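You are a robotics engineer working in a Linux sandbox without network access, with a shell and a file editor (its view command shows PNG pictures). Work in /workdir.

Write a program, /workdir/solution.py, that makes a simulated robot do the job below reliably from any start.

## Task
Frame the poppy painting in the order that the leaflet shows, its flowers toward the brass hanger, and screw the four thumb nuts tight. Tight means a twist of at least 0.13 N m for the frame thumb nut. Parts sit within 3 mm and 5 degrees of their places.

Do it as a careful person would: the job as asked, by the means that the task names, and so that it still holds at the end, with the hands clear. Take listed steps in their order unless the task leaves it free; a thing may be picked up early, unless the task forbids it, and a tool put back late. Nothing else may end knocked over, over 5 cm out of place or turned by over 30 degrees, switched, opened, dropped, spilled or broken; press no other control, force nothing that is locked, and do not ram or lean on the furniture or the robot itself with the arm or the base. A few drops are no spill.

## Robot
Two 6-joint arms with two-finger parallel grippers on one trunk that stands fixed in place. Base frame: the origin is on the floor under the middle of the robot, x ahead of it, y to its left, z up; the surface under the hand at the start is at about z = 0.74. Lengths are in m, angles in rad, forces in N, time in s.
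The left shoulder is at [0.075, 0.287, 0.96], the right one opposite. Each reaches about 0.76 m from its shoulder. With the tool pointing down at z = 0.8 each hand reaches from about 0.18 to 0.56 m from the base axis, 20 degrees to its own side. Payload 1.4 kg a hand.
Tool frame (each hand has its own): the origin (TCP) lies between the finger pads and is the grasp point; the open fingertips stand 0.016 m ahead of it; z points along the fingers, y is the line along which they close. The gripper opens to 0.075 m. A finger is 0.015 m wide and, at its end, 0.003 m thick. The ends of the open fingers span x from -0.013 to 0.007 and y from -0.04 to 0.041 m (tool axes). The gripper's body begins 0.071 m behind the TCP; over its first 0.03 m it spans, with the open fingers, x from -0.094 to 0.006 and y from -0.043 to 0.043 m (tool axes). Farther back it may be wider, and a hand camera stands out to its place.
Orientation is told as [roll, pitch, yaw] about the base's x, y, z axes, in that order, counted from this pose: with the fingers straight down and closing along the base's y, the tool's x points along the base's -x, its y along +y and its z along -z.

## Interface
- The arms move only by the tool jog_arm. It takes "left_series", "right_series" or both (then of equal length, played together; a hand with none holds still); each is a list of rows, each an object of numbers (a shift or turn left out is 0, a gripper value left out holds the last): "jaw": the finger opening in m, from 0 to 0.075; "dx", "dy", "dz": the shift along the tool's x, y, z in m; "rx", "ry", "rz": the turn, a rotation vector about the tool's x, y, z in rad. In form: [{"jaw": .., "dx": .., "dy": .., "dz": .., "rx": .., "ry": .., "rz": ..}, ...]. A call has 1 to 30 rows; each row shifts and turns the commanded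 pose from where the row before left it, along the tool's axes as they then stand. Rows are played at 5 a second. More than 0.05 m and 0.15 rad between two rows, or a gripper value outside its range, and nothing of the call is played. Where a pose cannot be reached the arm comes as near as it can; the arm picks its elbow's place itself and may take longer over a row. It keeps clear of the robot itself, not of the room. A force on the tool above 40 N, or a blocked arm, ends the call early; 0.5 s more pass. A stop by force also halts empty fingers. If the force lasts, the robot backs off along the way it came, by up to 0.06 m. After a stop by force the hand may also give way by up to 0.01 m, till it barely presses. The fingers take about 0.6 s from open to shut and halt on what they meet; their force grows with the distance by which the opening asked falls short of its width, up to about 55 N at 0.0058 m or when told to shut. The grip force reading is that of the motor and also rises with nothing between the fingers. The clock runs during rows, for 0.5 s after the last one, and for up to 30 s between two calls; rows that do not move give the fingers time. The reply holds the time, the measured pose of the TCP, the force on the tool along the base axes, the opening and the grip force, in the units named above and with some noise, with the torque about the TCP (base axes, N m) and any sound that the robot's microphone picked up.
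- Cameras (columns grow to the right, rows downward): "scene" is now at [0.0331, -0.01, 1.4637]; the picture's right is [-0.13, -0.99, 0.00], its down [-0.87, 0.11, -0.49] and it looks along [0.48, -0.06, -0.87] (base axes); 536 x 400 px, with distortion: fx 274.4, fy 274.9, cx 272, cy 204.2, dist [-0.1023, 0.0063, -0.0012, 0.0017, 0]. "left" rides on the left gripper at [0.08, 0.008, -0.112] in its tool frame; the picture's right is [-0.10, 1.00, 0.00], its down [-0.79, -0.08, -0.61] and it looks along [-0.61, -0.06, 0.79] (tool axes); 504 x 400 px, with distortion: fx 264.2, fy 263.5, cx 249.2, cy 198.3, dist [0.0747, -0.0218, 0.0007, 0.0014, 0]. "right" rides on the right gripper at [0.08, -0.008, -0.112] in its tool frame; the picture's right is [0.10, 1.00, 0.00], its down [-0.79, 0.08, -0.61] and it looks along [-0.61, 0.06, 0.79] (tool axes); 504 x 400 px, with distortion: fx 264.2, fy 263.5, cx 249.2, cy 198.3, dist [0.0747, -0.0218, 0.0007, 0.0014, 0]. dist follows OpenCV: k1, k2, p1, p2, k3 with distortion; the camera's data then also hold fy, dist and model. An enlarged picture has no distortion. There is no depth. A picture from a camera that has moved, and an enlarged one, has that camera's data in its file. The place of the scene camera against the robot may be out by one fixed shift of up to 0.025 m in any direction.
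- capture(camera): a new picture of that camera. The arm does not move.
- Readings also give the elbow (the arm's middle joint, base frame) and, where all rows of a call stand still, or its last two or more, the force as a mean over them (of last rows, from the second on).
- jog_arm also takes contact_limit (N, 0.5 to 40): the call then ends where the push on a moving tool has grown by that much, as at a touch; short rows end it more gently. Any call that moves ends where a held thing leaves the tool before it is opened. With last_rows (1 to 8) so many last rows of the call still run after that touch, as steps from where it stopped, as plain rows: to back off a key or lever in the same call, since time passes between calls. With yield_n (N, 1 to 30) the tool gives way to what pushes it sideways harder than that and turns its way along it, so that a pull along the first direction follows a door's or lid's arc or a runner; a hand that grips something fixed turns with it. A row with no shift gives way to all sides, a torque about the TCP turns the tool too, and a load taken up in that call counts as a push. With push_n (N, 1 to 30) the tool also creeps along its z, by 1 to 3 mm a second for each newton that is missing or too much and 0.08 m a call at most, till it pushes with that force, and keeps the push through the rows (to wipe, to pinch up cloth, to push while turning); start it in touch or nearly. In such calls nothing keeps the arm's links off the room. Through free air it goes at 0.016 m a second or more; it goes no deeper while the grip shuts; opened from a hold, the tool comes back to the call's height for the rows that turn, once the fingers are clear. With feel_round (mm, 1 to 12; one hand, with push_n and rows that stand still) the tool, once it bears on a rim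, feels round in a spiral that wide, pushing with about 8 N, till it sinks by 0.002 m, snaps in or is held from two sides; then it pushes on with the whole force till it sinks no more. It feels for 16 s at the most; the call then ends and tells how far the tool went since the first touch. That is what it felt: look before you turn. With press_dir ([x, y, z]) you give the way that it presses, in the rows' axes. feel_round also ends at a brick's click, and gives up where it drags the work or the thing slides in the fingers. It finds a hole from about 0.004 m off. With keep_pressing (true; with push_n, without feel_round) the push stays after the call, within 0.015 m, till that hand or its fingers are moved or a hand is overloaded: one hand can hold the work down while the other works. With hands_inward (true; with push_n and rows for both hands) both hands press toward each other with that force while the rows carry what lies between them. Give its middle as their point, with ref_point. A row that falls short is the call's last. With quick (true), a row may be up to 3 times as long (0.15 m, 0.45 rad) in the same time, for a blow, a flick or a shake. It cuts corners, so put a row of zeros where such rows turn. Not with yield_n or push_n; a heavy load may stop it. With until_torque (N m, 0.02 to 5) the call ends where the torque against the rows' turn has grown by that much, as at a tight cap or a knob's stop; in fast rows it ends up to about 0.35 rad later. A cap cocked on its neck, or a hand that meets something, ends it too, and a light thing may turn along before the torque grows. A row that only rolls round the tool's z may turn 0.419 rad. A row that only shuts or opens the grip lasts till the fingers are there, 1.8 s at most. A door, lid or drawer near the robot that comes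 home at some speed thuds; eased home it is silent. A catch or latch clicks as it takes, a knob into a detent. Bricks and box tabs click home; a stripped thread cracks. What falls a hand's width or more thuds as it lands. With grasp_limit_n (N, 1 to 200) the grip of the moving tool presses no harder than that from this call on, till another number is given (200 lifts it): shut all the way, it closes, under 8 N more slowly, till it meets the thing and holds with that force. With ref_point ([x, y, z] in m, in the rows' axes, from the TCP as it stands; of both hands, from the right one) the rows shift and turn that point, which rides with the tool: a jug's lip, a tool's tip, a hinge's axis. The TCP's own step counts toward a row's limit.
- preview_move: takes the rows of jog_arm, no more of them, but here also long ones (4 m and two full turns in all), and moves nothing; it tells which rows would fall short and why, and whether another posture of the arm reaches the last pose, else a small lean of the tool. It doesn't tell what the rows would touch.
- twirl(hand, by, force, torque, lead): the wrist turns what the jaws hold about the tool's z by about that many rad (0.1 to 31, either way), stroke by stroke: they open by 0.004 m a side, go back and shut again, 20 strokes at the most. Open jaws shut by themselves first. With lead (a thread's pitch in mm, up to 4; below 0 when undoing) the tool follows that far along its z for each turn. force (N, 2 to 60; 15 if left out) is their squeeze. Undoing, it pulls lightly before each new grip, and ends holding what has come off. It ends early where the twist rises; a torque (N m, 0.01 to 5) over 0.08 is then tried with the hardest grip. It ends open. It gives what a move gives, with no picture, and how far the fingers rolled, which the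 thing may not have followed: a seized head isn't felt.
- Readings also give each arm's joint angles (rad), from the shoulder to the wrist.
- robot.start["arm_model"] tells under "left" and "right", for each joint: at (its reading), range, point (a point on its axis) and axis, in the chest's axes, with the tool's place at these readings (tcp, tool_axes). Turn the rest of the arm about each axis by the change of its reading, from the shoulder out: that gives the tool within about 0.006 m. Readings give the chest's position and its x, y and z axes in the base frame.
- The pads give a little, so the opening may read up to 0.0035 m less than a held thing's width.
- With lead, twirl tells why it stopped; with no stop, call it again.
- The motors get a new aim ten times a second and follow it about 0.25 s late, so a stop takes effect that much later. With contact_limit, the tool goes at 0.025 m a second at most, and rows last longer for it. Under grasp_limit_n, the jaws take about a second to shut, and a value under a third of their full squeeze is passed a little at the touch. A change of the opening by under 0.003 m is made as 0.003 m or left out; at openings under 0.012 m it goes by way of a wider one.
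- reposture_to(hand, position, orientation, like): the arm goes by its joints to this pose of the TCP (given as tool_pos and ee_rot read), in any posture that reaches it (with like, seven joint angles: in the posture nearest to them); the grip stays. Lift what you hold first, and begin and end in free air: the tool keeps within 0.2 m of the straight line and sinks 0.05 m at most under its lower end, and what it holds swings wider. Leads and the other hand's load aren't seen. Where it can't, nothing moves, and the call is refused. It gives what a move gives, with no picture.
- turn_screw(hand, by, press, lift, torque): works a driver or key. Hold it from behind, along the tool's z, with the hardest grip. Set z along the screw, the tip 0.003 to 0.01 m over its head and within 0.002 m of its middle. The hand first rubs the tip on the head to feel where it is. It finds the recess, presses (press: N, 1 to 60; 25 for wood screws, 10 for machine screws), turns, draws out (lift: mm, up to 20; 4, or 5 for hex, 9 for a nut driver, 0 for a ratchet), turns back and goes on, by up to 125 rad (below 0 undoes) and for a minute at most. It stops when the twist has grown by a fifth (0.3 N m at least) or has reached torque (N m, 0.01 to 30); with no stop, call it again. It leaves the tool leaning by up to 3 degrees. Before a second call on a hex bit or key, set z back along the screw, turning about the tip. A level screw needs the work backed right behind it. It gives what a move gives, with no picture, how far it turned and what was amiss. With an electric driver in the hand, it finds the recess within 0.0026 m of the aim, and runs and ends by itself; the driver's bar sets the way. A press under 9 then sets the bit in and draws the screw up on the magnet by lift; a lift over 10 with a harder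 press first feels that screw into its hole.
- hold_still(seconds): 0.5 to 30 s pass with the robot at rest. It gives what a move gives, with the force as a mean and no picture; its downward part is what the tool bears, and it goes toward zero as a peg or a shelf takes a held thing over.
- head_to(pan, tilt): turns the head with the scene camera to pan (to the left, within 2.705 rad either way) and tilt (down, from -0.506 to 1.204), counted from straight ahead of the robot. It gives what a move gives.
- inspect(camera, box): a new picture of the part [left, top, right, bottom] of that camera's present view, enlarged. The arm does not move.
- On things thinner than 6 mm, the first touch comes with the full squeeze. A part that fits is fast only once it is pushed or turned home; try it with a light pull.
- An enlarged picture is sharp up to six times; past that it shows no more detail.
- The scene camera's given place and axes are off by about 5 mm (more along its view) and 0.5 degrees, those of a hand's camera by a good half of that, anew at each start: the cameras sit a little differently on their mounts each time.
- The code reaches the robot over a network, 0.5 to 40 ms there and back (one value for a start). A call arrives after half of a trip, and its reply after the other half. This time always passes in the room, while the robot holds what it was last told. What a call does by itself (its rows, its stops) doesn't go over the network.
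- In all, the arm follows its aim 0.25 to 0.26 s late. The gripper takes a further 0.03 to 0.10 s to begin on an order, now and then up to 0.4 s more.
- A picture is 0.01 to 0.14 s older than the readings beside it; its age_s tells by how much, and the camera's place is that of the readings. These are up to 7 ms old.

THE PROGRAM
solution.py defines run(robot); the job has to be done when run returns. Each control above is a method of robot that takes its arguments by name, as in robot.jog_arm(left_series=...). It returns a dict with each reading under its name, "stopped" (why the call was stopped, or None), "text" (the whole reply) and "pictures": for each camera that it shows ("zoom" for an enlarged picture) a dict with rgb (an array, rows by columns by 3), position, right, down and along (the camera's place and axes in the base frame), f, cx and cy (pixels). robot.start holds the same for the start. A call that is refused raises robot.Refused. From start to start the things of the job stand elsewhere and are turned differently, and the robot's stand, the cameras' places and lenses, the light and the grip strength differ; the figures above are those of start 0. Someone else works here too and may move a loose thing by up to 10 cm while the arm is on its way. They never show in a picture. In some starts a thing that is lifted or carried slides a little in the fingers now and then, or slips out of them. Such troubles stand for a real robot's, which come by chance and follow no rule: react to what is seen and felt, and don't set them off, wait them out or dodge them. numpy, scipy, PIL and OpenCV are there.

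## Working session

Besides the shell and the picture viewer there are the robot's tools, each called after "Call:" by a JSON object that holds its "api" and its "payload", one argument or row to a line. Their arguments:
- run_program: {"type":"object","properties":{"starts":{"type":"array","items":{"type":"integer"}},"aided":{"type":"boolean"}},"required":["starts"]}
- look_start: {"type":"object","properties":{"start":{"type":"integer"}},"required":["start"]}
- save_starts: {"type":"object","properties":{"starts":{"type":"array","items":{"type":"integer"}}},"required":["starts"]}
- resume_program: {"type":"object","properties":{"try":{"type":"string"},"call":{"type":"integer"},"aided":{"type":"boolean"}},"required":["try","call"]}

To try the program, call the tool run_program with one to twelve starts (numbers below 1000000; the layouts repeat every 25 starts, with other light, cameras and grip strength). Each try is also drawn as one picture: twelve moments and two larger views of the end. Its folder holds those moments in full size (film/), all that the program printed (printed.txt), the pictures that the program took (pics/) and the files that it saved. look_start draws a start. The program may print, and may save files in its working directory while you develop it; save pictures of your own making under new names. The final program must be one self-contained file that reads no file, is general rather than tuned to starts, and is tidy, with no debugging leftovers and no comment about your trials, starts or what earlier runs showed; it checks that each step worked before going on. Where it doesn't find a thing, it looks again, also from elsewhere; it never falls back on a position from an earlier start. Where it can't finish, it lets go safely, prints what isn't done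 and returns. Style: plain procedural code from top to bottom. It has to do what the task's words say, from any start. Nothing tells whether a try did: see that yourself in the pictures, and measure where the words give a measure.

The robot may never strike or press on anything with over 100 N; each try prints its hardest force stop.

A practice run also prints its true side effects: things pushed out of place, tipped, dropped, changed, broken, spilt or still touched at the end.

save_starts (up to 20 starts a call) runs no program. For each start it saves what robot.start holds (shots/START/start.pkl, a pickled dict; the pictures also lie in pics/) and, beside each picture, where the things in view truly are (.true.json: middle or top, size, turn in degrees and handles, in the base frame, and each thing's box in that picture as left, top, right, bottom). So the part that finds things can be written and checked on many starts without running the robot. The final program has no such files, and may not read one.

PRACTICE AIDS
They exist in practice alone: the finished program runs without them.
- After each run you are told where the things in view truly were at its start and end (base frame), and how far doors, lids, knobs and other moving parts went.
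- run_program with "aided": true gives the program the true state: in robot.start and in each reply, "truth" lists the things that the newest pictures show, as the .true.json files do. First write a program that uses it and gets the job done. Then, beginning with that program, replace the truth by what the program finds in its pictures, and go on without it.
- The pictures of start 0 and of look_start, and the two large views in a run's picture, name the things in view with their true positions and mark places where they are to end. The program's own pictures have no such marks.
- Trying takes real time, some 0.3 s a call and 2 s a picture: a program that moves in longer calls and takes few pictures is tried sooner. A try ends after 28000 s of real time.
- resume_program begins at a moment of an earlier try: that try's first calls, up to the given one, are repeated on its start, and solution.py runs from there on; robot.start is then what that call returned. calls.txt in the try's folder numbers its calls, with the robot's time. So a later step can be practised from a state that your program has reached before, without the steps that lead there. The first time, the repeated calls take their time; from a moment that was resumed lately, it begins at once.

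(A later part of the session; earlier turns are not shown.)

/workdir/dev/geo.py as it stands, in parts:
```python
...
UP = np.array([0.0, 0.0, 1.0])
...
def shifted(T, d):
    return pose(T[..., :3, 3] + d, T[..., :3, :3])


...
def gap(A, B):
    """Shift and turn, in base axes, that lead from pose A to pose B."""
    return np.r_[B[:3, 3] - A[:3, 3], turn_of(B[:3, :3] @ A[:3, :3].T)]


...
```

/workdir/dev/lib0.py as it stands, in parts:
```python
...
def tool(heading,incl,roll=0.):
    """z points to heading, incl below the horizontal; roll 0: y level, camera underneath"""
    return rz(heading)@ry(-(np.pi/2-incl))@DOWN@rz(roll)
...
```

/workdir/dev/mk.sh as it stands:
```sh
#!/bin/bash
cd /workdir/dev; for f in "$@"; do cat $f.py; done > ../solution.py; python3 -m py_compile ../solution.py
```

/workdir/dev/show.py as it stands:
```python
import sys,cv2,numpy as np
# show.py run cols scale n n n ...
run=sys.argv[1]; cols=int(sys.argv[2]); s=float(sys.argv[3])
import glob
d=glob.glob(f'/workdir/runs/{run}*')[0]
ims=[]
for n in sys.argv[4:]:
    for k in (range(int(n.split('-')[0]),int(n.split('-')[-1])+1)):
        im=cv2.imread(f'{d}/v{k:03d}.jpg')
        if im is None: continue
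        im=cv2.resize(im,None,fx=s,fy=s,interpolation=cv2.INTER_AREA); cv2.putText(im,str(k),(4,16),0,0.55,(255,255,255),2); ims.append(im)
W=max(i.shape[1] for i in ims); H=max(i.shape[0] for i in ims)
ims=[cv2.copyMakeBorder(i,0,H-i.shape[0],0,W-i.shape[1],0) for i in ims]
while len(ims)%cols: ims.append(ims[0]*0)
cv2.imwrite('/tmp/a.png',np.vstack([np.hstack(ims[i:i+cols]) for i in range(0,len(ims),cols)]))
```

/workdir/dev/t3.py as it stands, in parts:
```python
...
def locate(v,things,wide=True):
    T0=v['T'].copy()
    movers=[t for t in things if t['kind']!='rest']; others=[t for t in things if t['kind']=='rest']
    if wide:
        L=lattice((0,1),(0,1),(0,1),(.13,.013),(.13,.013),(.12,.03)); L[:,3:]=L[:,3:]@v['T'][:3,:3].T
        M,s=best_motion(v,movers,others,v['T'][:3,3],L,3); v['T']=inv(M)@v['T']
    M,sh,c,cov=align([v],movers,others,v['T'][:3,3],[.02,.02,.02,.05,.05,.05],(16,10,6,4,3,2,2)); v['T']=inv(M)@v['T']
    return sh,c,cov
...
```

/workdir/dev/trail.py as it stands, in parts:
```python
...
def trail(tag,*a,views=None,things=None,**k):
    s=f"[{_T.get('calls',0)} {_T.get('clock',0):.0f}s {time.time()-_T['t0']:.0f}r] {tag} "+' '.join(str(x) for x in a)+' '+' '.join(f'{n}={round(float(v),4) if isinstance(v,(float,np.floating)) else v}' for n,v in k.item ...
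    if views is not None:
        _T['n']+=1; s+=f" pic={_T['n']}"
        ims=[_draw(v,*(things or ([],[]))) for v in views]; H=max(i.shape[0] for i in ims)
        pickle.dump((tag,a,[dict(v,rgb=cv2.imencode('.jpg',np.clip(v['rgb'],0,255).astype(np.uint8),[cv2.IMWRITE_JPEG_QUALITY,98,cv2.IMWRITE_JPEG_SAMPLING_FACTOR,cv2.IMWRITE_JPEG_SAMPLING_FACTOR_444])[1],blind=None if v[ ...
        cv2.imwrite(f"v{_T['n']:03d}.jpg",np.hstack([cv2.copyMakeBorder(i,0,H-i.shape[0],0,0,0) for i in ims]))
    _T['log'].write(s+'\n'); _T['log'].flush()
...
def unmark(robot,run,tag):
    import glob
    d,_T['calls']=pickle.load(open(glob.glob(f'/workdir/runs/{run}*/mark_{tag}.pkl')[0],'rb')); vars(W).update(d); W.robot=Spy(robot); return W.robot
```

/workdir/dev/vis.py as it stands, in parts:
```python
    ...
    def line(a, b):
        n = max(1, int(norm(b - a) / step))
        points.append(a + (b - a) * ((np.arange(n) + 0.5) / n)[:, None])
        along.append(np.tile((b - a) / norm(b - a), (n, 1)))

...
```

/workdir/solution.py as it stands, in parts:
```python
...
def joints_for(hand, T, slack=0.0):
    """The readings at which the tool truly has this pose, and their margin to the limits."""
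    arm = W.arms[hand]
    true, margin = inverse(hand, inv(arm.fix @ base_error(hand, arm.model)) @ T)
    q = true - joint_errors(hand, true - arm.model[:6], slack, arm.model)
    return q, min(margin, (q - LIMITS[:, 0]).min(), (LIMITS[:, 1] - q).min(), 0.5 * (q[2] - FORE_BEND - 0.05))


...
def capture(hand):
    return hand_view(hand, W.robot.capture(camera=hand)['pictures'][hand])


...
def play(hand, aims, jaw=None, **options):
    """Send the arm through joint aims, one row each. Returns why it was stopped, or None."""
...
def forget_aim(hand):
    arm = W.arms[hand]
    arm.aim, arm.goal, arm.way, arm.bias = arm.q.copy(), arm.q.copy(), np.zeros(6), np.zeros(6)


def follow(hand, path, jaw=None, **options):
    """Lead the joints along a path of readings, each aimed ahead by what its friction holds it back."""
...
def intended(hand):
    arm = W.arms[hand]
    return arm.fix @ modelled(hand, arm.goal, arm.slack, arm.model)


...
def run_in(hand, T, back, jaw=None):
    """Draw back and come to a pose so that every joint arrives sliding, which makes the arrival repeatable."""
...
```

```bash
cd /workdir/runs; for r in 021_start24 021_start5; do grep -E "TOUCH|WAY|TRUE|scooped|closed|over |down|SEAT|load|jaw|stopped|at grip|SOUND" $r/trail.txt | grep -v MARK | cut -c1-150 | sed 's/back \[0.*//' ; echo; done
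```

```text
[34 52s 34r] TOUCH 0 [-1.2  -1.19 -1.22 -1.22 -1.12 -1.12 -1.14 -1.14] [-0.8 -1.   6.2] 
[39 59s 39r] TOUCH 0.65 [ 4.17  4.14  4.36  4.4  -2.45 -2.48 -2.26 -2.23] [-2.2 -2.5  7.7] 
[40 60s 41r] WAY painting right 1.0 1 [38. 33. 44. 22.] 0.0 
[47 70s 47r] scooped [-2.86  0.79 -1.16 -2.55 13.65  9.5 ] [-2.   0.5  2.1] 
[49 72s 50r] TRUE painting [0.538, -0.281, 0.755] yaw -92.0 tilt 0 [0.754, 0.757] in back [259.73  51.47  15.  ] 
[50 74s 50r] closed 0.0 34.4 [-0.1 -0.7 -2.7] 
[51 74s 51r] TRUE painting [0.538, -0.281, 0.755] yaw -92.0 tilt 0 [0.754, 0.757] in back [259.73  51.47  15.  ] 
[53 76s 52r] load [-0. -0.  0.  0.  0. -0.] 
[54 76s 52r] TRUE sheet rest [0.518, -0.281, 0.747] yaw -91.0 tilt 0 [0.74, 0.754] 
[62 87s 60r] over painting [-0.12 -0.95  0.4  -1.64 -0.62 -3.2 ] 
[63 88s 61r] down [ 3.67  1.92 10.05] [-0.5  0.1  1.6] 
[64 88s 61r] TRUE painting [0.538, -0.281, 0.755] yaw -92.0 tilt 0 [0.754, 0.757] in back [259.73  51.47  15.  ] 
[67 92s 63r] TRUE painting [0.538, -0.281, 0.755] yaw -92.0 tilt 0 [0.754, 0.757] in back [259.73  51.47  15.  ] 
[70 96s 66r] SEAT painting [ 0.    0.01 -0.    0.   -0.   -0.41] 
[71 96s 66r] TRUE painting [0.538, -0.281, 0.755] yaw -92.0 tilt 0 [0.754, 0.757] in back [259.73  51.47  15.  ] 
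[72 96s 67r] WAY red right 1.0 1 [] 0.007640122440170118 
[77 103s 72r] at grip [ 0.61  0.13  1.24  3.   -5.7  -0.28] 
[78 106s 74r] jaw 0.0196 13.9 
[85 116s 86r] over red [ 0.96  0.68  2.82 -9.6  -1.32  2.44] 
[89 123s 94r] over red [-0.99  0.22 -1.74  3.77 15.27 -3.69] 
[91 125s 98r] over red [-0.17 -0.12 -1.6  -0.35 14.71  2.95] 
[92 127s 100r] down [0.67 0.54 6.24] [-3.   0.3  1.3] 
[93 127s 100r] TRUE red [0.482, -0.023, 0.769] yaw -88.0 tilt 6 [0.758, 0.78] in back [ 0.79 -0.02 29.  ] 
[96 130s 102r] SEAT red [ 0.    0.   -0.   -0.    0.   -0.13] 
[97 130s 103r] TRUE red [0.482, -0.023, 0.749] yaw -89.0 tilt 0 [0.748, 0.751] in back [ 0.79 -0.02  9.  ] 
[98 130s 103r] WAY cream right 1.0 1 [] 0.007640122440170118 
[103 138s 109r] at grip [-0.6   0.3   0.16  3.34 -1.47 -1.71] 
[104 140s 111r] jaw 0.0151 13.7 
[112 154s 127r] over cream [ 1.23  1.52  1.05  4.47  1.97 17.76] 
[114 156s 131r] over cream [-1.25  1.59 -0.29 -8.9  -1.93 -0.23] 
[118 163s 139r] over cream [ 1.    0.89  0.88  0.55 -0.71  0.24] 
[121 168s 144r] over cream [-1.71  1.67 -0.72 -5.91  2.43  2.41] 
[125 175s 152r] over cream [ -2.45  -2.02  -4.02 -11.5   13.84  -0.4 ] 
[126 177s 153r] down [1.08 3.34 6.72] [3.4 3.3 1.7] 
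[127 177s 154r] TRUE cream [0.487, -0.026, 0.772] yaw -89.0 tilt 4 [0.763, 0.78] in back [ 3.88  4.93 32.  ] 
[130 180s 156r] SEAT cream [ 3.26  4.84  8.52 -3.3   7.9  -9.65] 
[131 180s 157r] TRUE cream [0.487, -0.025, 0.765] yaw -89.0 tilt 0 [0.763, 0.766] in back [ 2.88  4.95 25.  ] 
[132 180s 157r] WAY gilt right 1.0 1 [] 0.007640122440170118 
[137 187s 161r] at grip [ 1.34  0.06  1.27 -1.48 -1.53  1.06] 
[138 189s 164r] jaw 0.01 25.6 
[144 197s 175r] over gilt [ 0.67  0.98 -2.13 11.26 -2.78  3.05] 
[146 200s 178r] over gilt [ 0.57  1.6  -1.43  3.12  3.08  3.21] 
[148 202s 182r] over gilt [-0.21 -0.49  0.79  2.43  3.47 -3.01] 
[149 204s 184r] down [1.13 2.43 3.12] [-1.  -1.   1.5] 
[150 204s 185r] TRUE gilt [0.484, -0.024, 0.773] yaw -88.0 tilt 4 [0.766, 0.78] in back [ 1.83  1.97 33.  ] 
[153 206s 188r] SEAT gilt [ 2.22  1.77  8.78  1.27 21.86 12.75] 
[154 206s 188r] TRUE gilt [0.484, -0.024, 0.768] yaw -88.0 tilt 0 [0.766, 0.769] in back [ 1.83  1.97 28.  ] 
[155 206s 190r] WAY pane right 1.0 2 [38. 14. 44. 22.] 0.0 
[162 217s 196r] scooped [ -1.16  -0.15  -1.27 -12.82   3.67   2.51] [-2.4 -3.6  2.2] 
[164 220s 199r] TRUE pane [0.277, 0.243, 0.766] yaw -87.0 tilt 18 [0.741, 0.79] in back [-268.75 -200.34   26.  ] 
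[165 222s 200r] closed 0.0015 29.0 [ 0.6 -0.2  1.3] 
[166 222s 201r] TRUE pane [0.276, 0.243, 0.767] yaw -87.0 tilt 19 [0.741, 0.793] in back [-268.76 -201.34   27.  ] 
[168 223s 202r] load [ -3.07  -2.59  -1.93 -26.01 -25.09  42.59] 
[169 223s 203r] TRUE sheet rest [0.278, 0.232, 0.747] yaw -88.0 tilt 0 [0.74, 0.754] 
[177 235s 216r] over pane [-1.08 -0.18  1.47  3.83  8.78 -1.83] 
[180 238s 220r] over pane [ 2.   -1.63  0.94  4.57  4.49 -2.9 ] 
[185 245s 228r] over pane [ 2.34  0.28 -0.12 -5.17 -4.53 -6.22] 
[188 248s 231r] over pane [ 0.63 -1.95 -0.72  1.84  1.46 -2.72] 
[193 255s 239r] over pane [-1.    0.04 -0.67 -4.81  4.61 -2.35] 
[194 257s 241r] down [-3.38 -2.49 -0.01] [ 2.  -0.4 -1.3] 
[195 257s 241r] TRUE pane [0.474, -0.011, 0.795] yaw -90.0 tilt 21 [0.763, 0.827] in back [-11.35  -7.8   55.  ] 
[198 260s 244r] TRUE pane [0.477, -0.011, 0.77] yaw -87.0 tilt 3 [0.763, 0.776] in back [-11.3   -4.81  30.  ] 
[201 264s 246r] SEAT pane [-0.04 -0.01  0.    0.   -0.    0.72] 
[202 264s 247r] TRUE pane [0.477, -0.011, 0.77] yaw -87.0 tilt 3 [0.763, 0.776] in back [-11.3   -4.81  30.  ] 
[203 264s 247r] WAY frame left 1.0 1 [] 0.007640122440170118 
[209 278s 255r] at grip [ 0.48  0.17  0.31  1.64 -2.82  1.67] 
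[210 280s 257r] jaw 0.0275 34.1 
[218 293s 270r] over frame [ 1.18  0.05  1.65  3.55  1.4  -5.01] 
[220 295s 273r] over frame [ 0.71  0.43  0.23 -2.53 -2.78  1.57] 
[223 300s 277r] over frame [ 0.13  0.21 -1.18 -4.46 -0.79  1.03] 
[224 302s 278r] down [ 0.1  -0.15 16.91 -4.52 -0.71 -0.4 ] [-0.2 -0.1  0.5] 
[225 302s 279r] TRUE frame [0.482, -0.022, 0.786] yaw -88.0 tilt 0 [0.779, 0.792] in back [-0.21  0.   46.  ] 
[226 303s 281r] down [ 0.17 -0.05  8.55 -2.4   1.2  -0.18] [ 2.3 -1.2  5.1] 
[227 303s 282r] TRUE frame [0.482, -0.023, 0.777] yaw -88.0 tilt 0 [0.771, 0.784] in back [ 0.79 -0.02 37.  ] 
[230 306s 284r] SEAT frame [ 0.  0. -0.  0.  0.  0.] 
[231 306s 285r] TRUE frame [0.482, -0.022, 0.777] yaw -88.0 tilt 3 [0.765, 0.789] in back [-0.21  0.   37.  ] 

[34 53s 35r] TOUCH 0 [-0.33 -0.33 -0.32 -0.32 -0.3  -0.3  -0.3  -0.3 ] [-1.7 -0.2  6.3] 
[39 60s 40r] TOUCH 0.65 [ 5.61  5.61  5.59  5.59 -1.07 -1.06 -1.08 -1.08] [-5.5  1.1 14.2] 
[40 61s 42r] WAY painting right 1.0 1 [44. 27. 38. 18.] 0.0 
[47 72s 49r] scooped [-0.45 -1.97 -2.22 -6.31 13.55  2.56] [-3.8 -0.5  3.5] 
[49 75s 51r] TRUE painting [0.507, -0.17, 0.755] yaw -90.0 tilt 0 [0.754, 0.757] in back [270.87  27.4   15.  ] 
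[50 77s 52r] closed 0.0 0.0 [ 1.5 -0.9  1.4] 
[51 77s 52r] TRUE painting [0.507, -0.17, 0.755] yaw -90.0 tilt 0 [0.754, 0.757] in back [270.87  27.4   15.  ] 
[53 78s 53r] load [ 0.  0.  0. -0.  0.  0.] 
[54 78s 54r] TRUE sheet rest [0.491, -0.17, 0.747] yaw -89.0 tilt 0 [0.74, 0.754] 
[62 90s 62r] over painting [ 0.38 -1.71  0.49 -2.97  4.26  7.88] 
[65 92s 64r] over painting [-1.05  4.65 -0.3  -1.54 -1.6   4.2 ] 
[70 100s 69r] over painting [-0.91 -1.75 -0.26 -0.97 -2.33 -0.43] 
[73 102s 71r] over painting [-0.22  3.14  1.24  5.43 -5.12 -0.25] 
[76 105s 74r] over painting [-1.32 -0.95 -0.71 -5.87  2.04  4.58] 
[77 107s 74r] down [1.17 1.57 9.38] [0.1 3.4 0.5] 
[78 107s 75r] TRUE painting [0.507, -0.17, 0.755] yaw -90.0 tilt 0 [0.754, 0.757] in back [270.87  27.4   15.  ] 
[81 111s 77r] TRUE painting [0.507, -0.17, 0.755] yaw -90.0 tilt 0 [0.754, 0.757] in back [270.87  27.4   15.  ] 
[84 115s 79r] SEAT painting [ -2.19   0.54  -0.07  -3.47 -50.34   5.54] 
[85 115s 80r] TRUE painting [0.507, -0.17, 0.755] yaw -90.0 tilt 0 [0.754, 0.757] in back [270.87  27.4   15.  ] 
[86 115s 80r] WAY red left 1.0 1 [] 0.007640122440170118 
[92 132s 88r] at grip [ 0.42  0.01  0.02 -2.86  0.12 -0.04] 
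[93 134s 90r] jaw 0.0192 13.8 
[99 142s 100r] over red [ 1.28 -0.8  -0.6   0.59 -6.37 -3.26] 
[101 145s 103r] over red [ 0.13  0.45 -0.04 -1.57 -2.28  0.28] 
[102 146s 105r] down [0.44 0.43 8.98] [-7.3  0.8  1.9] 
[103 146s 106r] TRUE red [0.509, 0.103, 0.771] yaw -96.0 tilt 6 [0.761, 0.781] in back [-0.84  0.85 31.  ] 
[106 149s 108r] SEAT red [  0.6   -0.14  -3.34  -8.18 -14.83  -0.46] 
[107 149s 108r] TRUE red [0.508, 0.102, 0.749] yaw -96.0 tilt 0 [0.748, 0.751] in back [ 0.26 -0.04  9.  ] 
[108 149s 109r] WAY cream left 1.0 1 [] 0.09707963267948964 
[113 157s 114r] at grip [ 0.12 -3.56  5.78 -7.07 -7.88 -3.  ] 
[114 159s 116r] jaw 0.0152 14.6 
[120 168s 128r] over cream [-0.96 -0.57 -2.11  6.68 18.94  1.56] 
[122 171s 131r] over cream [ 0.32 -0.86 -0.97  3.5   0.27 -2.36] 
[123 173s 133r] down [-0.8   0.46  3.76] [-5.3  0.3  1.1] 
[124 173s 134r] TRUE cream [0.509, 0.103, 0.769] yaw -95.0 tilt 6 [0.758, 0.78] in back [-0.84  0.85 29.  ] 
[127 175s 136r] SEAT cream [  0.14   0.78   2.74   2.86 116.05   9.89] 
[128 175s 136r] TRUE cream [0.509, 0.102, 0.759] yaw -95.0 tilt 6 [0.751, 0.766] in back [ 0.16  0.96 19.  ] 
[129 175s 136r] WAY gilt left 1.0 1 [] 0.007640122440170118 
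[134 183s 141r] at grip [ 0.38 -0.84  0.93  3.57  4.27  0.72] 
[135 185s 143r] jaw 0.0102 27.4 
[141 193s 153r] over gilt [ 1.06  0.33 -1.71 -9.38 10.52  0.39] 
[143 196s 157r] over gilt [-0.46  0.5   1.68  7.11 -9.7  -3.37] 
[144 197s 159r] down [-2.67  3.39  3.69] [-6.   1.5  1. ] 
[145 197s 160r] TRUE gilt [0.512, 0.105, 0.774] yaw -95.0 tilt 6 [0.763, 0.784] in back [-3.14  3.63 34.  ] 
[148 200s 162r] SEAT gilt [ -3.34   3.55   6.94 -14.13  39.65   7.21] 
[149 200s 163r] TRUE gilt [0.512, 0.105, 0.766] yaw -95.0 tilt 2 [0.763, 0.769] in back [-3.14  3.63 26.  ] 
[150 200s 164r] WAY pane right 0.983200920789389 2 [38. 14. 44. 14.] 0.0 
[159 221s 175r] scooped [-1.24  0.32  1.4  -1.99 -4.07 -7.57] [-3.2 -6.7  2. ] 
[161 224s 177r] TRUE pane [0.335, 0.358, 0.765] yaw -88.0 tilt 16 [0.744, 0.787] in back [-236.25 -198.85   25.  ] 
[162 226s 178r] closed 0.0017 28.4 [0.2 0.7 1.5] 
[163 226s 179r] TRUE pane [0.335, 0.358, 0.767] yaw -88.0 tilt 16 [0.744, 0.79] in back [-236.25 -198.85   27.  ] 
[165 227s 180r] load [ -6.22   1.06  -1.63 -10.89 -19.61  -1.11] 
[166 227s 181r] TRUE sheet rest [0.335, 0.351, 0.747] yaw -89.0 tilt 0 [0.74, 0.754] 
[172 234s 189r] over pane [-0.33 -0.66 -2.4  -3.65  8.77 -2.23] 
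[175 237s 192r] over pane [ 0.84 -0.67  0.15  2.39 -7.2   2.52] 
[176 239s 195r] down [-3.26 -1.82  1.93] [ 1.6 -0.4 -0.1] 
[177 239s 195r] TRUE pane [0.506, 0.109, 0.787] yaw -97.0 tilt 13 [0.765, 0.809] in back [-6.49 -2.76 47.  ] 
[180 243s 202r] TRUE pane [0.507, 0.109, 0.769] yaw -95.0 tilt 6 [0.759, 0.779] in back [-6.6  -1.77 29.  ] 
[183 246s 205r] SEAT pane [ -2.75  -0.77   7.58 -76.35  77.84  23.81] 
[184 246s 206r] TRUE pane [0.507, 0.109, 0.769] yaw -95.0 tilt 6 [0.759, 0.779] in back [-6.6  -1.77 29.  ] 
[185 246s 206r] WAY frame left 1.0 1 [] 0.007640122440170118 
[192 265s 215r] at grip [-0.82  1.47  0.23 -1.9  -1.89  3.74] 
[193 267s 217r] jaw 0.0276 33.7 
[201 281s 231r] over frame [-0.49  2.09 -2.74  4.51 -1.08  6.16] 
[205 288s 237r] over frame [ 1.4   0.45  0.68 -0.13 -0.93  0.84] 
[209 295s 243r] over frame [-0.11  0.12  0.1   1.47  2.62  3.55] 
[210 297s 245r] down [-0.43  0.2  22.44 -1.06  4.62 -2.85] [-0.3 -0.4  4.8] 
[211 297s 245r] TRUE frame [0.51, 0.101, 0.791] yaw -97.0 tilt 0 [0.785, 0.798] in back [ 1.05  2.05 51.  ] 
[212 298s 247r] down [-2.27  0.83 19.65 -8.72 11.34  2.75] [-1.3  0.2 10.5] 
[213 298s 248r] TRUE frame [0.51, 0.101, 0.791] yaw -97.0 tilt 2 [0.781, 0.802] in back [ 1.05  2.05 51.  ] 
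[216 301s 251r] SEAT frame [ 6.12 -4.71 -4.5  11.01 -5.75  2.63] 
[217 301s 251r] TRUE frame [0.511, 0.101, 0.791] yaw -97.0 tilt 0 [0.785, 0.797] in back [ 0.94  3.05 51.  ] 
```

```bash
cd /workdir/runs; awk '/WAY cream/,/WAY gilt/' 021_start24/trail.txt | cut -c1-130 | head -50; grep -B1 scooped 021_start*/trail.txt | grep -o "pic=.*"
```

```text
[98 130s 103r] WAY cream right 1.0 1 [] 0.007640122440170118 
[98 130s 103r] travel right [ 282.86 -318.75  814.09] lift=0.0 room=0.002 margin=0.5381
[100 134s 106r] locate right share=0.9038 count=221 off=[-0.8  -0.55  1.17  3.78  8.36 -0.48] pic=48
[100 134s 106r] refit cream [-0.02  0.01  0.    0.   -0.    0.64] share=1.0 count=187 pic=49
[100 134s 106r] locate right share=1.0 count=187 off=[-0.01  0.07 -0.02 -0.87 -0.1  -0.3 ] pic=50
[101 136s 107r] settle right 0 [-0.29 -1.2   2.33  1.59 -7.49  2.11] 
[102 136s 108r] locate right share=0.9395 count=207 off=[ 0.66 -0.58  0.49 -1.39 -0.31  1.52] pic=51
[103 138s 109r] at grip [-0.6   0.3   0.16  3.34 -1.47 -1.71] 
[104 140s 111r] jaw 0.0151 13.7 
[106 142s 113r] refit cream [ 0.79 -0.25  0.41  1.61 -3.29 -1.84] share=0.8398 count=160 pic=52
[106 142s 113r] travel right [433.25 -24.13 837.4 ] lift=0.0 room=0.002 margin=0.4306
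[108 146s 118r] locate right share=0.6152 count=236 off=[ 0.77 -0.76  1.06 -5.6   0.43  1.96] pic=53
[108 146s 119r] refit back [ 0.1   0.34  0.    0.   -0.   -1.46] share=0.8211 count=79 pic=54
[108 146s 119r] locate right share=0.8539 count=78 off=[-0.03  0.85 -0.88  1.22  1.29 -2.42] pic=55
[108 146s 119r] refit cream [-0.21 -0.14 -0.04 -1.72  1.91  3.63] share=0.6919 count=149 pic=56
[109 149s 122r] settle right 0 [  3.     7.29   2.17  13.59 -13.54  10.56] 
[110 151s 124r] settle right 1 [-4.98 -0.1  -4.38 -7.6   9.26  2.58] 
[111 154s 127r] settle right 2 [-0.94  2.9   0.5  -2.57 -1.36 12.56] 
[112 154s 127r] locate right share=0.901 count=94 off=[-1.95  1.75 -0.58  3.56  2.52 -0.19] pic=57
[112 154s 127r] refit cream [  0.19  -0.08  -0.58 -10.63  -5.79  -5.  ] share=0.5939 count=140 pic=58
[112 154s 127r] over cream [ 1.23  1.52  1.05  4.47  1.97 17.76] 
[113 156s 130r] settle right 0 [-0.36  0.3  -0.75  2.79  3.42  0.54] 
[114 156s 131r] locate right share=0.8788 count=90 off=[ 1.05 -1.43  0.2   1.55  0.9  -3.45] pic=59
[114 156s 131r] refit cream [-0.17  0.12  0.53 10.15  4.43  4.23] share=0.6178 count=142 pic=60
[114 156s 131r] over cream [-1.25  1.59 -0.29 -8.9  -1.93 -0.23] 
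[115 159s 133r] settle right 0 [-0.97  2.63  0.5   3.34 -2.15  6.29] 
[116 161s 136r] settle right 1 [-2.53  1.18 -1.56 -0.65  1.51 -0.82] 
[117 163s 138r] settle right 2 [-0.06  3.27  0.66  1.43  2.8   4.5 ] 
[118 163s 138r] locate right share=0.8654 count=91 off=[-1.34  2.03 -0.15  1.22 -0.26  3.74] pic=61
[118 163s 139r] refit cream [ 0.01 -0.09  0.17 -0.35  3.77  0.52] share=0.6429 count=148 pic=62
[118 163s 139r] over cream [ 1.    0.89  0.88  0.55 -0.71  0.24] 
[119 166s 141r] settle right 0 [-0.67  1.42 -1.19  4.7   1.    4.2 ] 
[120 168s 143r] settle right 1 [-0.81 -0.43 -0.93 -5.26  3.17 -1.45] 
[121 168s 144r] locate right share=0.8469 count=86 off=[ 1.17 -1.76 -0.05  0.12  0.86 -3.05] pic=63
[121 168s 144r] refit cream [ 0.02  0.   -0.03  0.53 -0.11 -0.8 ] share=0.646 count=150 pic=64
[121 168s 144r] over cream [-1.71  1.67 -0.72 -5.91  2.43  2.41] 
[122 171s 146r] settle right 0 [-0.08  3.39  1.97  7.98 -4.46  8.16] 
[123 173s 149r] settle right 1 [ 1.17  3.69  2.33  2.96 -4.38  5.77] 
[124 175s 151r] settle right 2 [-3.45 -0.26 -4.05 -8.44 11.12  1.22] 
[125 175s 151r] locate right share=0.9438 count=85 off=[-1.13  1.34  0.21  0.67 -0.63  3.05] pic=65
[125 175s 152r] refit cream [-0.02  0.15 -0.2   2.38 -2.09 -1.43] share=0.5516 count=126 pic=66
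[125 175s 152r] over cream [ -2.45  -2.02  -4.02 -11.5   13.84  -0.4 ] 
[125 175s 152r] MARK cream_over call 125 
[126 177s 153r] down [1.08 3.34 6.72] [3.4 3.3 1.7] 
[127 177s 154r] TRUE cream [0.487, -0.026, 0.772] yaw -89.0 tilt 4 [0.763, 0.78] in back [ 3.88  4.93 32.  ] back [0.494, -0.022, 
[130 180s 156r] locate right share=0.6919 count=123 off=[ 1.56 -1.98 -1.81 -1.08 -0.31 -5.44] pic=67
[130 180s 156r] refit back [-0.    0.01  0.    0.    0.    0.27] share=0.8069 count=121 pic=68
[130 180s 156r] refit cream [ 4.9  -3.16  8.52  3.4  -7.86 -9.39] share=0.861 count=205 pic=69
[130 180s 156r] SEAT cream [ 3.26  4.84  8.52 -3.3   7.9  -9.65] 
[131 180s 157r] TRUE cream [0.487, -0.025, 0.765] yaw -89.0 tilt 0 [0.763, 0.766] in back [ 2.88  4.95 25.  ] back [0.494, -0.022,
pic=17
pic=94
pic=17
pic=92
```

```bash
cd /workdir/dev; cat > exp17.py <<'E'
def run(robot):
    robot=unmark(robot,'021_start24','cream_over'); h='right'; a=W.arms[h]
    line(h,shifted(intended(h),0.03*UP),0.01); T=intended(h); a.bias[:]=0
    def look(tag,q):
        before=tool(h); fix=a.fix.copy(); v=capture(h); locate(h,[v],['back']); d=gap(before,tool(h)); a.fix=fix
        tang=np.array([-0.59,0.81,0])
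        trail('R',tag,'dq mrad',(q-a.q)*1000,'slack',round(a.slack,2),'unseen tang',round(d[:3]@tang*1000,2),'true miss',(gap(T,before)[:3]+d[:3])*1000)
    q=joints_for(h,T)[0]; back=np.array([-0.006,-0.006,0.011]); stroke=q-joints_for(h,shifted(T,back))[0]; trail('R stroke',stroke*1000)
    for k in range(5): run_in(h,T,back); look('v1',a.goal)
    for s1 in (1,-1):
      for n in (6,14):
        way=np.sign(stroke); way[0]=s1; st=way*np.maximum(np.abs(stroke),[.016,.012,.014,.014,.014,.014])
        for k in range(4):
            follow(h,[q-1.6*st]*2+[q-st*s for s in np.linspace(1.3,0,n)]); look(f'v2 {s1} {n}',a.goal)
    way=np.sign(stroke); way[0]=1; st=way*np.maximum(np.abs(stroke),[.016,.012,.014,.014,.014,.014])
    for k in range(3):
        follow(h,[q-1.6*st]*2+[q-st*s for s in np.linspace(1.3,0.25,6)]); look('v3 pre',a.goal)
        for j in range(2):
            left=np.maximum((q-a.q)*way,0)*way; play(h,[a.aim+left*s*(0.8 if j==0 else 1) for s in (.33,.66,1)]); look('v3 creep',q)
        forget_aim(h)
E
./mk.sh geo kin vis ctl plan act lay trail aided exp17; python3 show.py 021_start24 2 1 17 16; cp /tmp/a.png /tmp/b.png; python3 show.py 021_start5 2 1 17 16; python3 -c "
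import cv2,numpy as np; cv2.imwrite('/tmp/a.png',np.hstack([cv2.imread('/tmp/b.png')[:,:504],cv2.imread('/tmp/a.png')[:,:504]]))"
```

```text
(no output)
```

Call:
{"api": "resume_program", "payload": {
  "try": "021_start24",
  "call": 125,
  "aided": true
}}

```text
start 24: the program ran to its end; ended at 252 s after 61 calls; force stops 0; side effects: fr cream is still touched; picture: runs/022_start24/film.png
truly, at the start (base frame, m): frame back middle [0.494, -0.022, 0.763], turned -89.0 degrees; poppy painting middle [0.518, -0.281, 0.755], turned -91.0 degrees; red window mount middle [0.325, 0.062, 0.755], turned -88.0 degrees; cream window mount middle [0.33, -0.32, 0.755], turned -94.0 degrees; gilt slip middle [0.303, -0.121, 0.755], turned -76.0 degrees; acrylic pane middle [0.278, 0.232, 0.755], turned -88.0 degrees; walnut frame middle [0.537, 0.26, 0.746], turned -59.0 degrees; frame thumb nut middle [0.57, -0.169, 0.746], turned 73.0 degrees; frame thumb nut middle [0.525, -0.398, 0.746], turned 31.0 degrees; frame thumb nut middle [0.633, -0.003, 0.746], turned -169.0 degrees; frame thumb nut middle [0.441, -0.397, 0.746], turned -45.0 degrees; sheet rest middle [0.33, -0.32, 0.747], turned -94.0 degrees; sheet rest middle [0.278, 0.232, 0.747], turned -88.0 degrees; sheet rest middle [0.303, -0.121, 0.747], turned -76.0 degrees; sheet rest middle [0.518, -0.281, 0.747], turned -91.0 degrees; sheet rest middle [0.325, 0.062, 0.747], turned -88.0 degrees
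truly, at the end (base frame, m): frame back middle [0.494, -0.022, 0.763], turned -89.0 degrees; poppy painting middle [0.538, -0.281, 0.755], turned -92.0 degrees; red window mount middle [0.482, -0.023, 0.749], turned -89.0 degrees; cream window mount middle [0.483, -0.018, 0.811], turned -89.0 degrees; gilt slip middle [0.303, -0.121, 0.755], turned -76.0 degrees; acrylic pane middle [0.278, 0.232, 0.755], turned -88.0 degrees; walnut frame middle [0.537, 0.26, 0.746], turned -59.0 degrees; frame thumb nut middle [0.633, -0.003, 0.746], turned -169.0 degrees; sheet rest middle [0.325, 0.062, 0.747], turned -88.0 degrees; sheet rest middle [0.303, -0.121, 0.747], turned -76.0 degrees; sheet rest middle [0.278, 0.232, 0.747], turned -88.0 degrees; framing leaflet middle [0.772, -0.014, 0.873], turned -92.0 degrees; sheet rest middle [0.33, -0.32, 0.747], turned -94.0 degrees
truly, parts that move: white box inner wall turns from 90 (shut) to 0 (open) degrees: -0 at the start, -0 to -0 on the way, -0 at the end; white box wall top turns from 90 (shut) to 0 (open) degrees: -0 at the start, -0 to -0 on the way, -0 at the end
```

View /tmp/a.png

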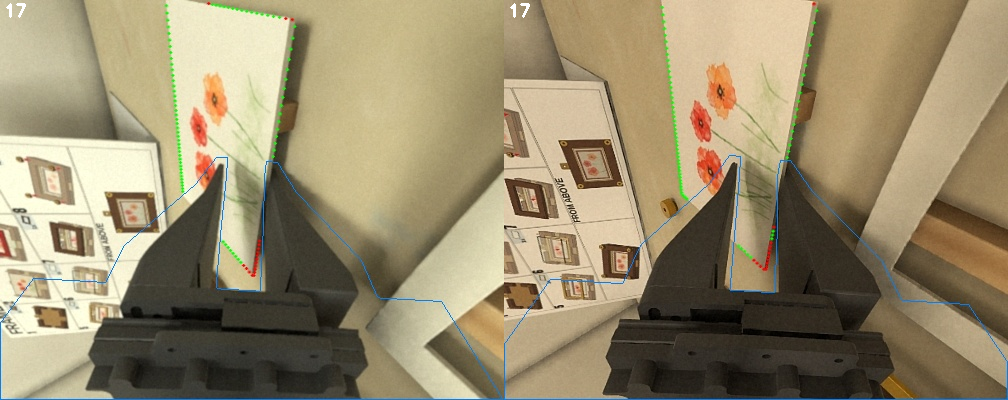

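```bash
cd /workdir/runs; grep " R " 022*/trail.txt | cut -d']' -f2- | cut -c1-170
```

```text
 R stroke [  2.65  48.42 -41.92  -7.27   0.19   2.72] 
 R v1 dq mrad [-3.5  -3.96  4.37 -1.55  1.12  0.3 ] slack -1.0 unseen tang -2.25 true miss [ 0.76 -0.02 -1.56] 
 R v1 dq mrad [-2.55 -4.33  3.58 -2.07 -0.25  1.56] slack -0.73 unseen tang -2.39 true miss [ 0.89 -0.56 -1.32] 
 R v1 dq mrad [-3.48 -2.12  4.8  -2.4  -0.09 -0.03] slack -0.99 unseen tang -2.04 true miss [ 0.92  0.11 -0.09] 
 R v1 dq mrad [-0.04  0.44 -1.16 -0.36  7.14  1.98] slack -0.01 unseen tang -3.43 true miss [ 0.47 -0.95 -0.41] 
 R v1 dq mrad [-0.83 -5.26  4.77 -3.56  1.97  3.54] slack -0.23 unseen tang -3.02 true miss [ 1.02 -1.06 -1.48] 
 R v2 1 6 dq mrad [-1.11 -0.59  5.06 -4.33  6.44  1.37] slack 0.46 unseen tang -4.02 true miss [ 1.77 -1.05  0.71] 
 R v2 1 6 dq mrad [-0.49  3.32 -8.04  5.47  7.95  5.73] slack 0.64 unseen tang -4.19 true miss [ 1.01 -1.73 -0.87] 
 R v2 1 6 dq mrad [-0.5   0.64  1.76  0.15  2.73  7.01] slack 0.63 unseen tang -3.97 true miss [ 2.46 -1.51  0.16] 
 R v2 1 6 dq mrad [ 0.38 -7.9  11.77 -6.8  10.11  0.67] slack 0.88 unseen tang -4.47 true miss [ 2.01 -0.83 -0.79] 
 R v2 1 14 dq mrad [-0.83 -6.79 10.34 -5.18  4.    0.87] slack 0.54 unseen tang -3.8 true miss [ 2.14 -1.03 -0.98] 
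 R v2 1 14 dq mrad [-0.95 -4.64  6.75 -7.77  9.31  6.71] slack 0.5 unseen tang -4.08 true miss [ 1.02 -1.28 -0.76] 
 R v2 1 14 dq mrad [-3.25 -1.54  3.69 -5.01  4.57  5.58] slack -0.15 unseen tang -2.97 true miss [ 0.81 -0.72 -0.27] 
 R v2 1 14 dq mrad [ -0.96  -6.49  12.15 -10.24   6.25   4.43] slack 0.5 unseen tang -3.83 true miss [ 1.76 -0.97 -0.43] 
 R v2 -1 6 dq mrad [-1.44 -1.63  6.3  -4.51  2.62 -1.06] slack 0.36 unseen tang -1.01 true miss [0.36 0.96 0.37] 
 R v2 -1 6 dq mrad [-0.53 -1.73  4.33 -1.37  6.69  1.68] slack 0.62 unseen tang -1.36 true miss [ 0.4   1.21 -0.16] 
 R v2 -1 6 dq mrad [-0.18 -0.68  5.76 -0.98  3.09  3.2 ] slack 0.72 unseen tang -1.37 true miss [1.37 1.08 0.39] 
 R v2 -1 6 dq mrad [-0.38 -2.81  8.28 -5.23  6.38  1.04] slack 0.67 unseen tang -1.36 true miss [0.65 1.33 0.38] 
 R v2 -1 14 dq mrad [-3.66 -3.27  9.16 -0.46  2.29  1.46] slack -0.27 unseen tang -0.14 true miss [1.3  2.9  0.35] 
 R v2 -1 14 dq mrad [-1.76 -7.18 16.51 -0.28  6.84  0.7 ] slack 0.27 unseen tang -0.77 true miss [2.45 3.71 0.46] 
 R v2 -1 14 dq mrad [-2.03 -5.38 11.22  0.52  4.2  -0.03] slack 0.19 unseen tang -0.8 true miss [1.85 2.72 0.07] 
 R v2 -1 14 dq mrad [-2.42  0.85  6.31  3.93  5.63 -4.21] slack 0.08 unseen tang -0.45 true miss [1.38 3.3  1.36] 
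 R v3 pre dq mrad [ -4.03  -8.36  19.41 -10.26   6.36  -1.64] slack 0.77 unseen tang -4.6 true miss [ 1.31 -1.55  3.51] 
 R v3 creep dq mrad [-0.29  3.41  9.7   5.31  3.46 -1.93] slack 0.69 unseen tang -4.46 true miss [5.62 0.67 3.52] 
 R v3 creep dq mrad [-1.97  1.75  8.5   7.93 -2.91 -1.79] slack 0.21 unseen tang -3.9 true miss [5.82 0.4  2.43] 
 R v3 pre dq mrad [ -2.79 -14.36   5.46   2.53  -5.77  -1.44] slack 1.0 unseen tang -4.66 true miss [ 1.28 -4.56 -2.56] 
 R v3 creep dq mrad [ 0.49 -5.12  0.99  0.62 -1.07  1.41] slack 0.79 unseen tang -4.35 true miss [ 2.43 -2.94 -2.57] 
 R v3 creep dq mrad [ 0.29 -5.29  1.29  0.58 -1.11  1.15] slack 0.74 unseen tang -4.27 true miss [ 2.46 -2.79 -2.55] 
 R v3 pre dq mrad [ -9.21  -7.21  -2.3    7.14 -15.08 -10.81] slack -0.84 unseen tang -2.4 true miss [-0.24 -3.71 -1.33] 
 R v3 creep dq mrad [ -6.13  -3.12   4.69   5.09 -11.06 -12.32] slack -1.0 unseen tang -1.92 true miss [ 2.91 -0.19 -0.99] 
 R v3 creep dq mrad [ -5.64  -2.56   4.09   6.2   -9.52 -12.03] slack -0.86 unseen tang -2.04 true miss [ 2.9  -0.09 -1.09] 
```

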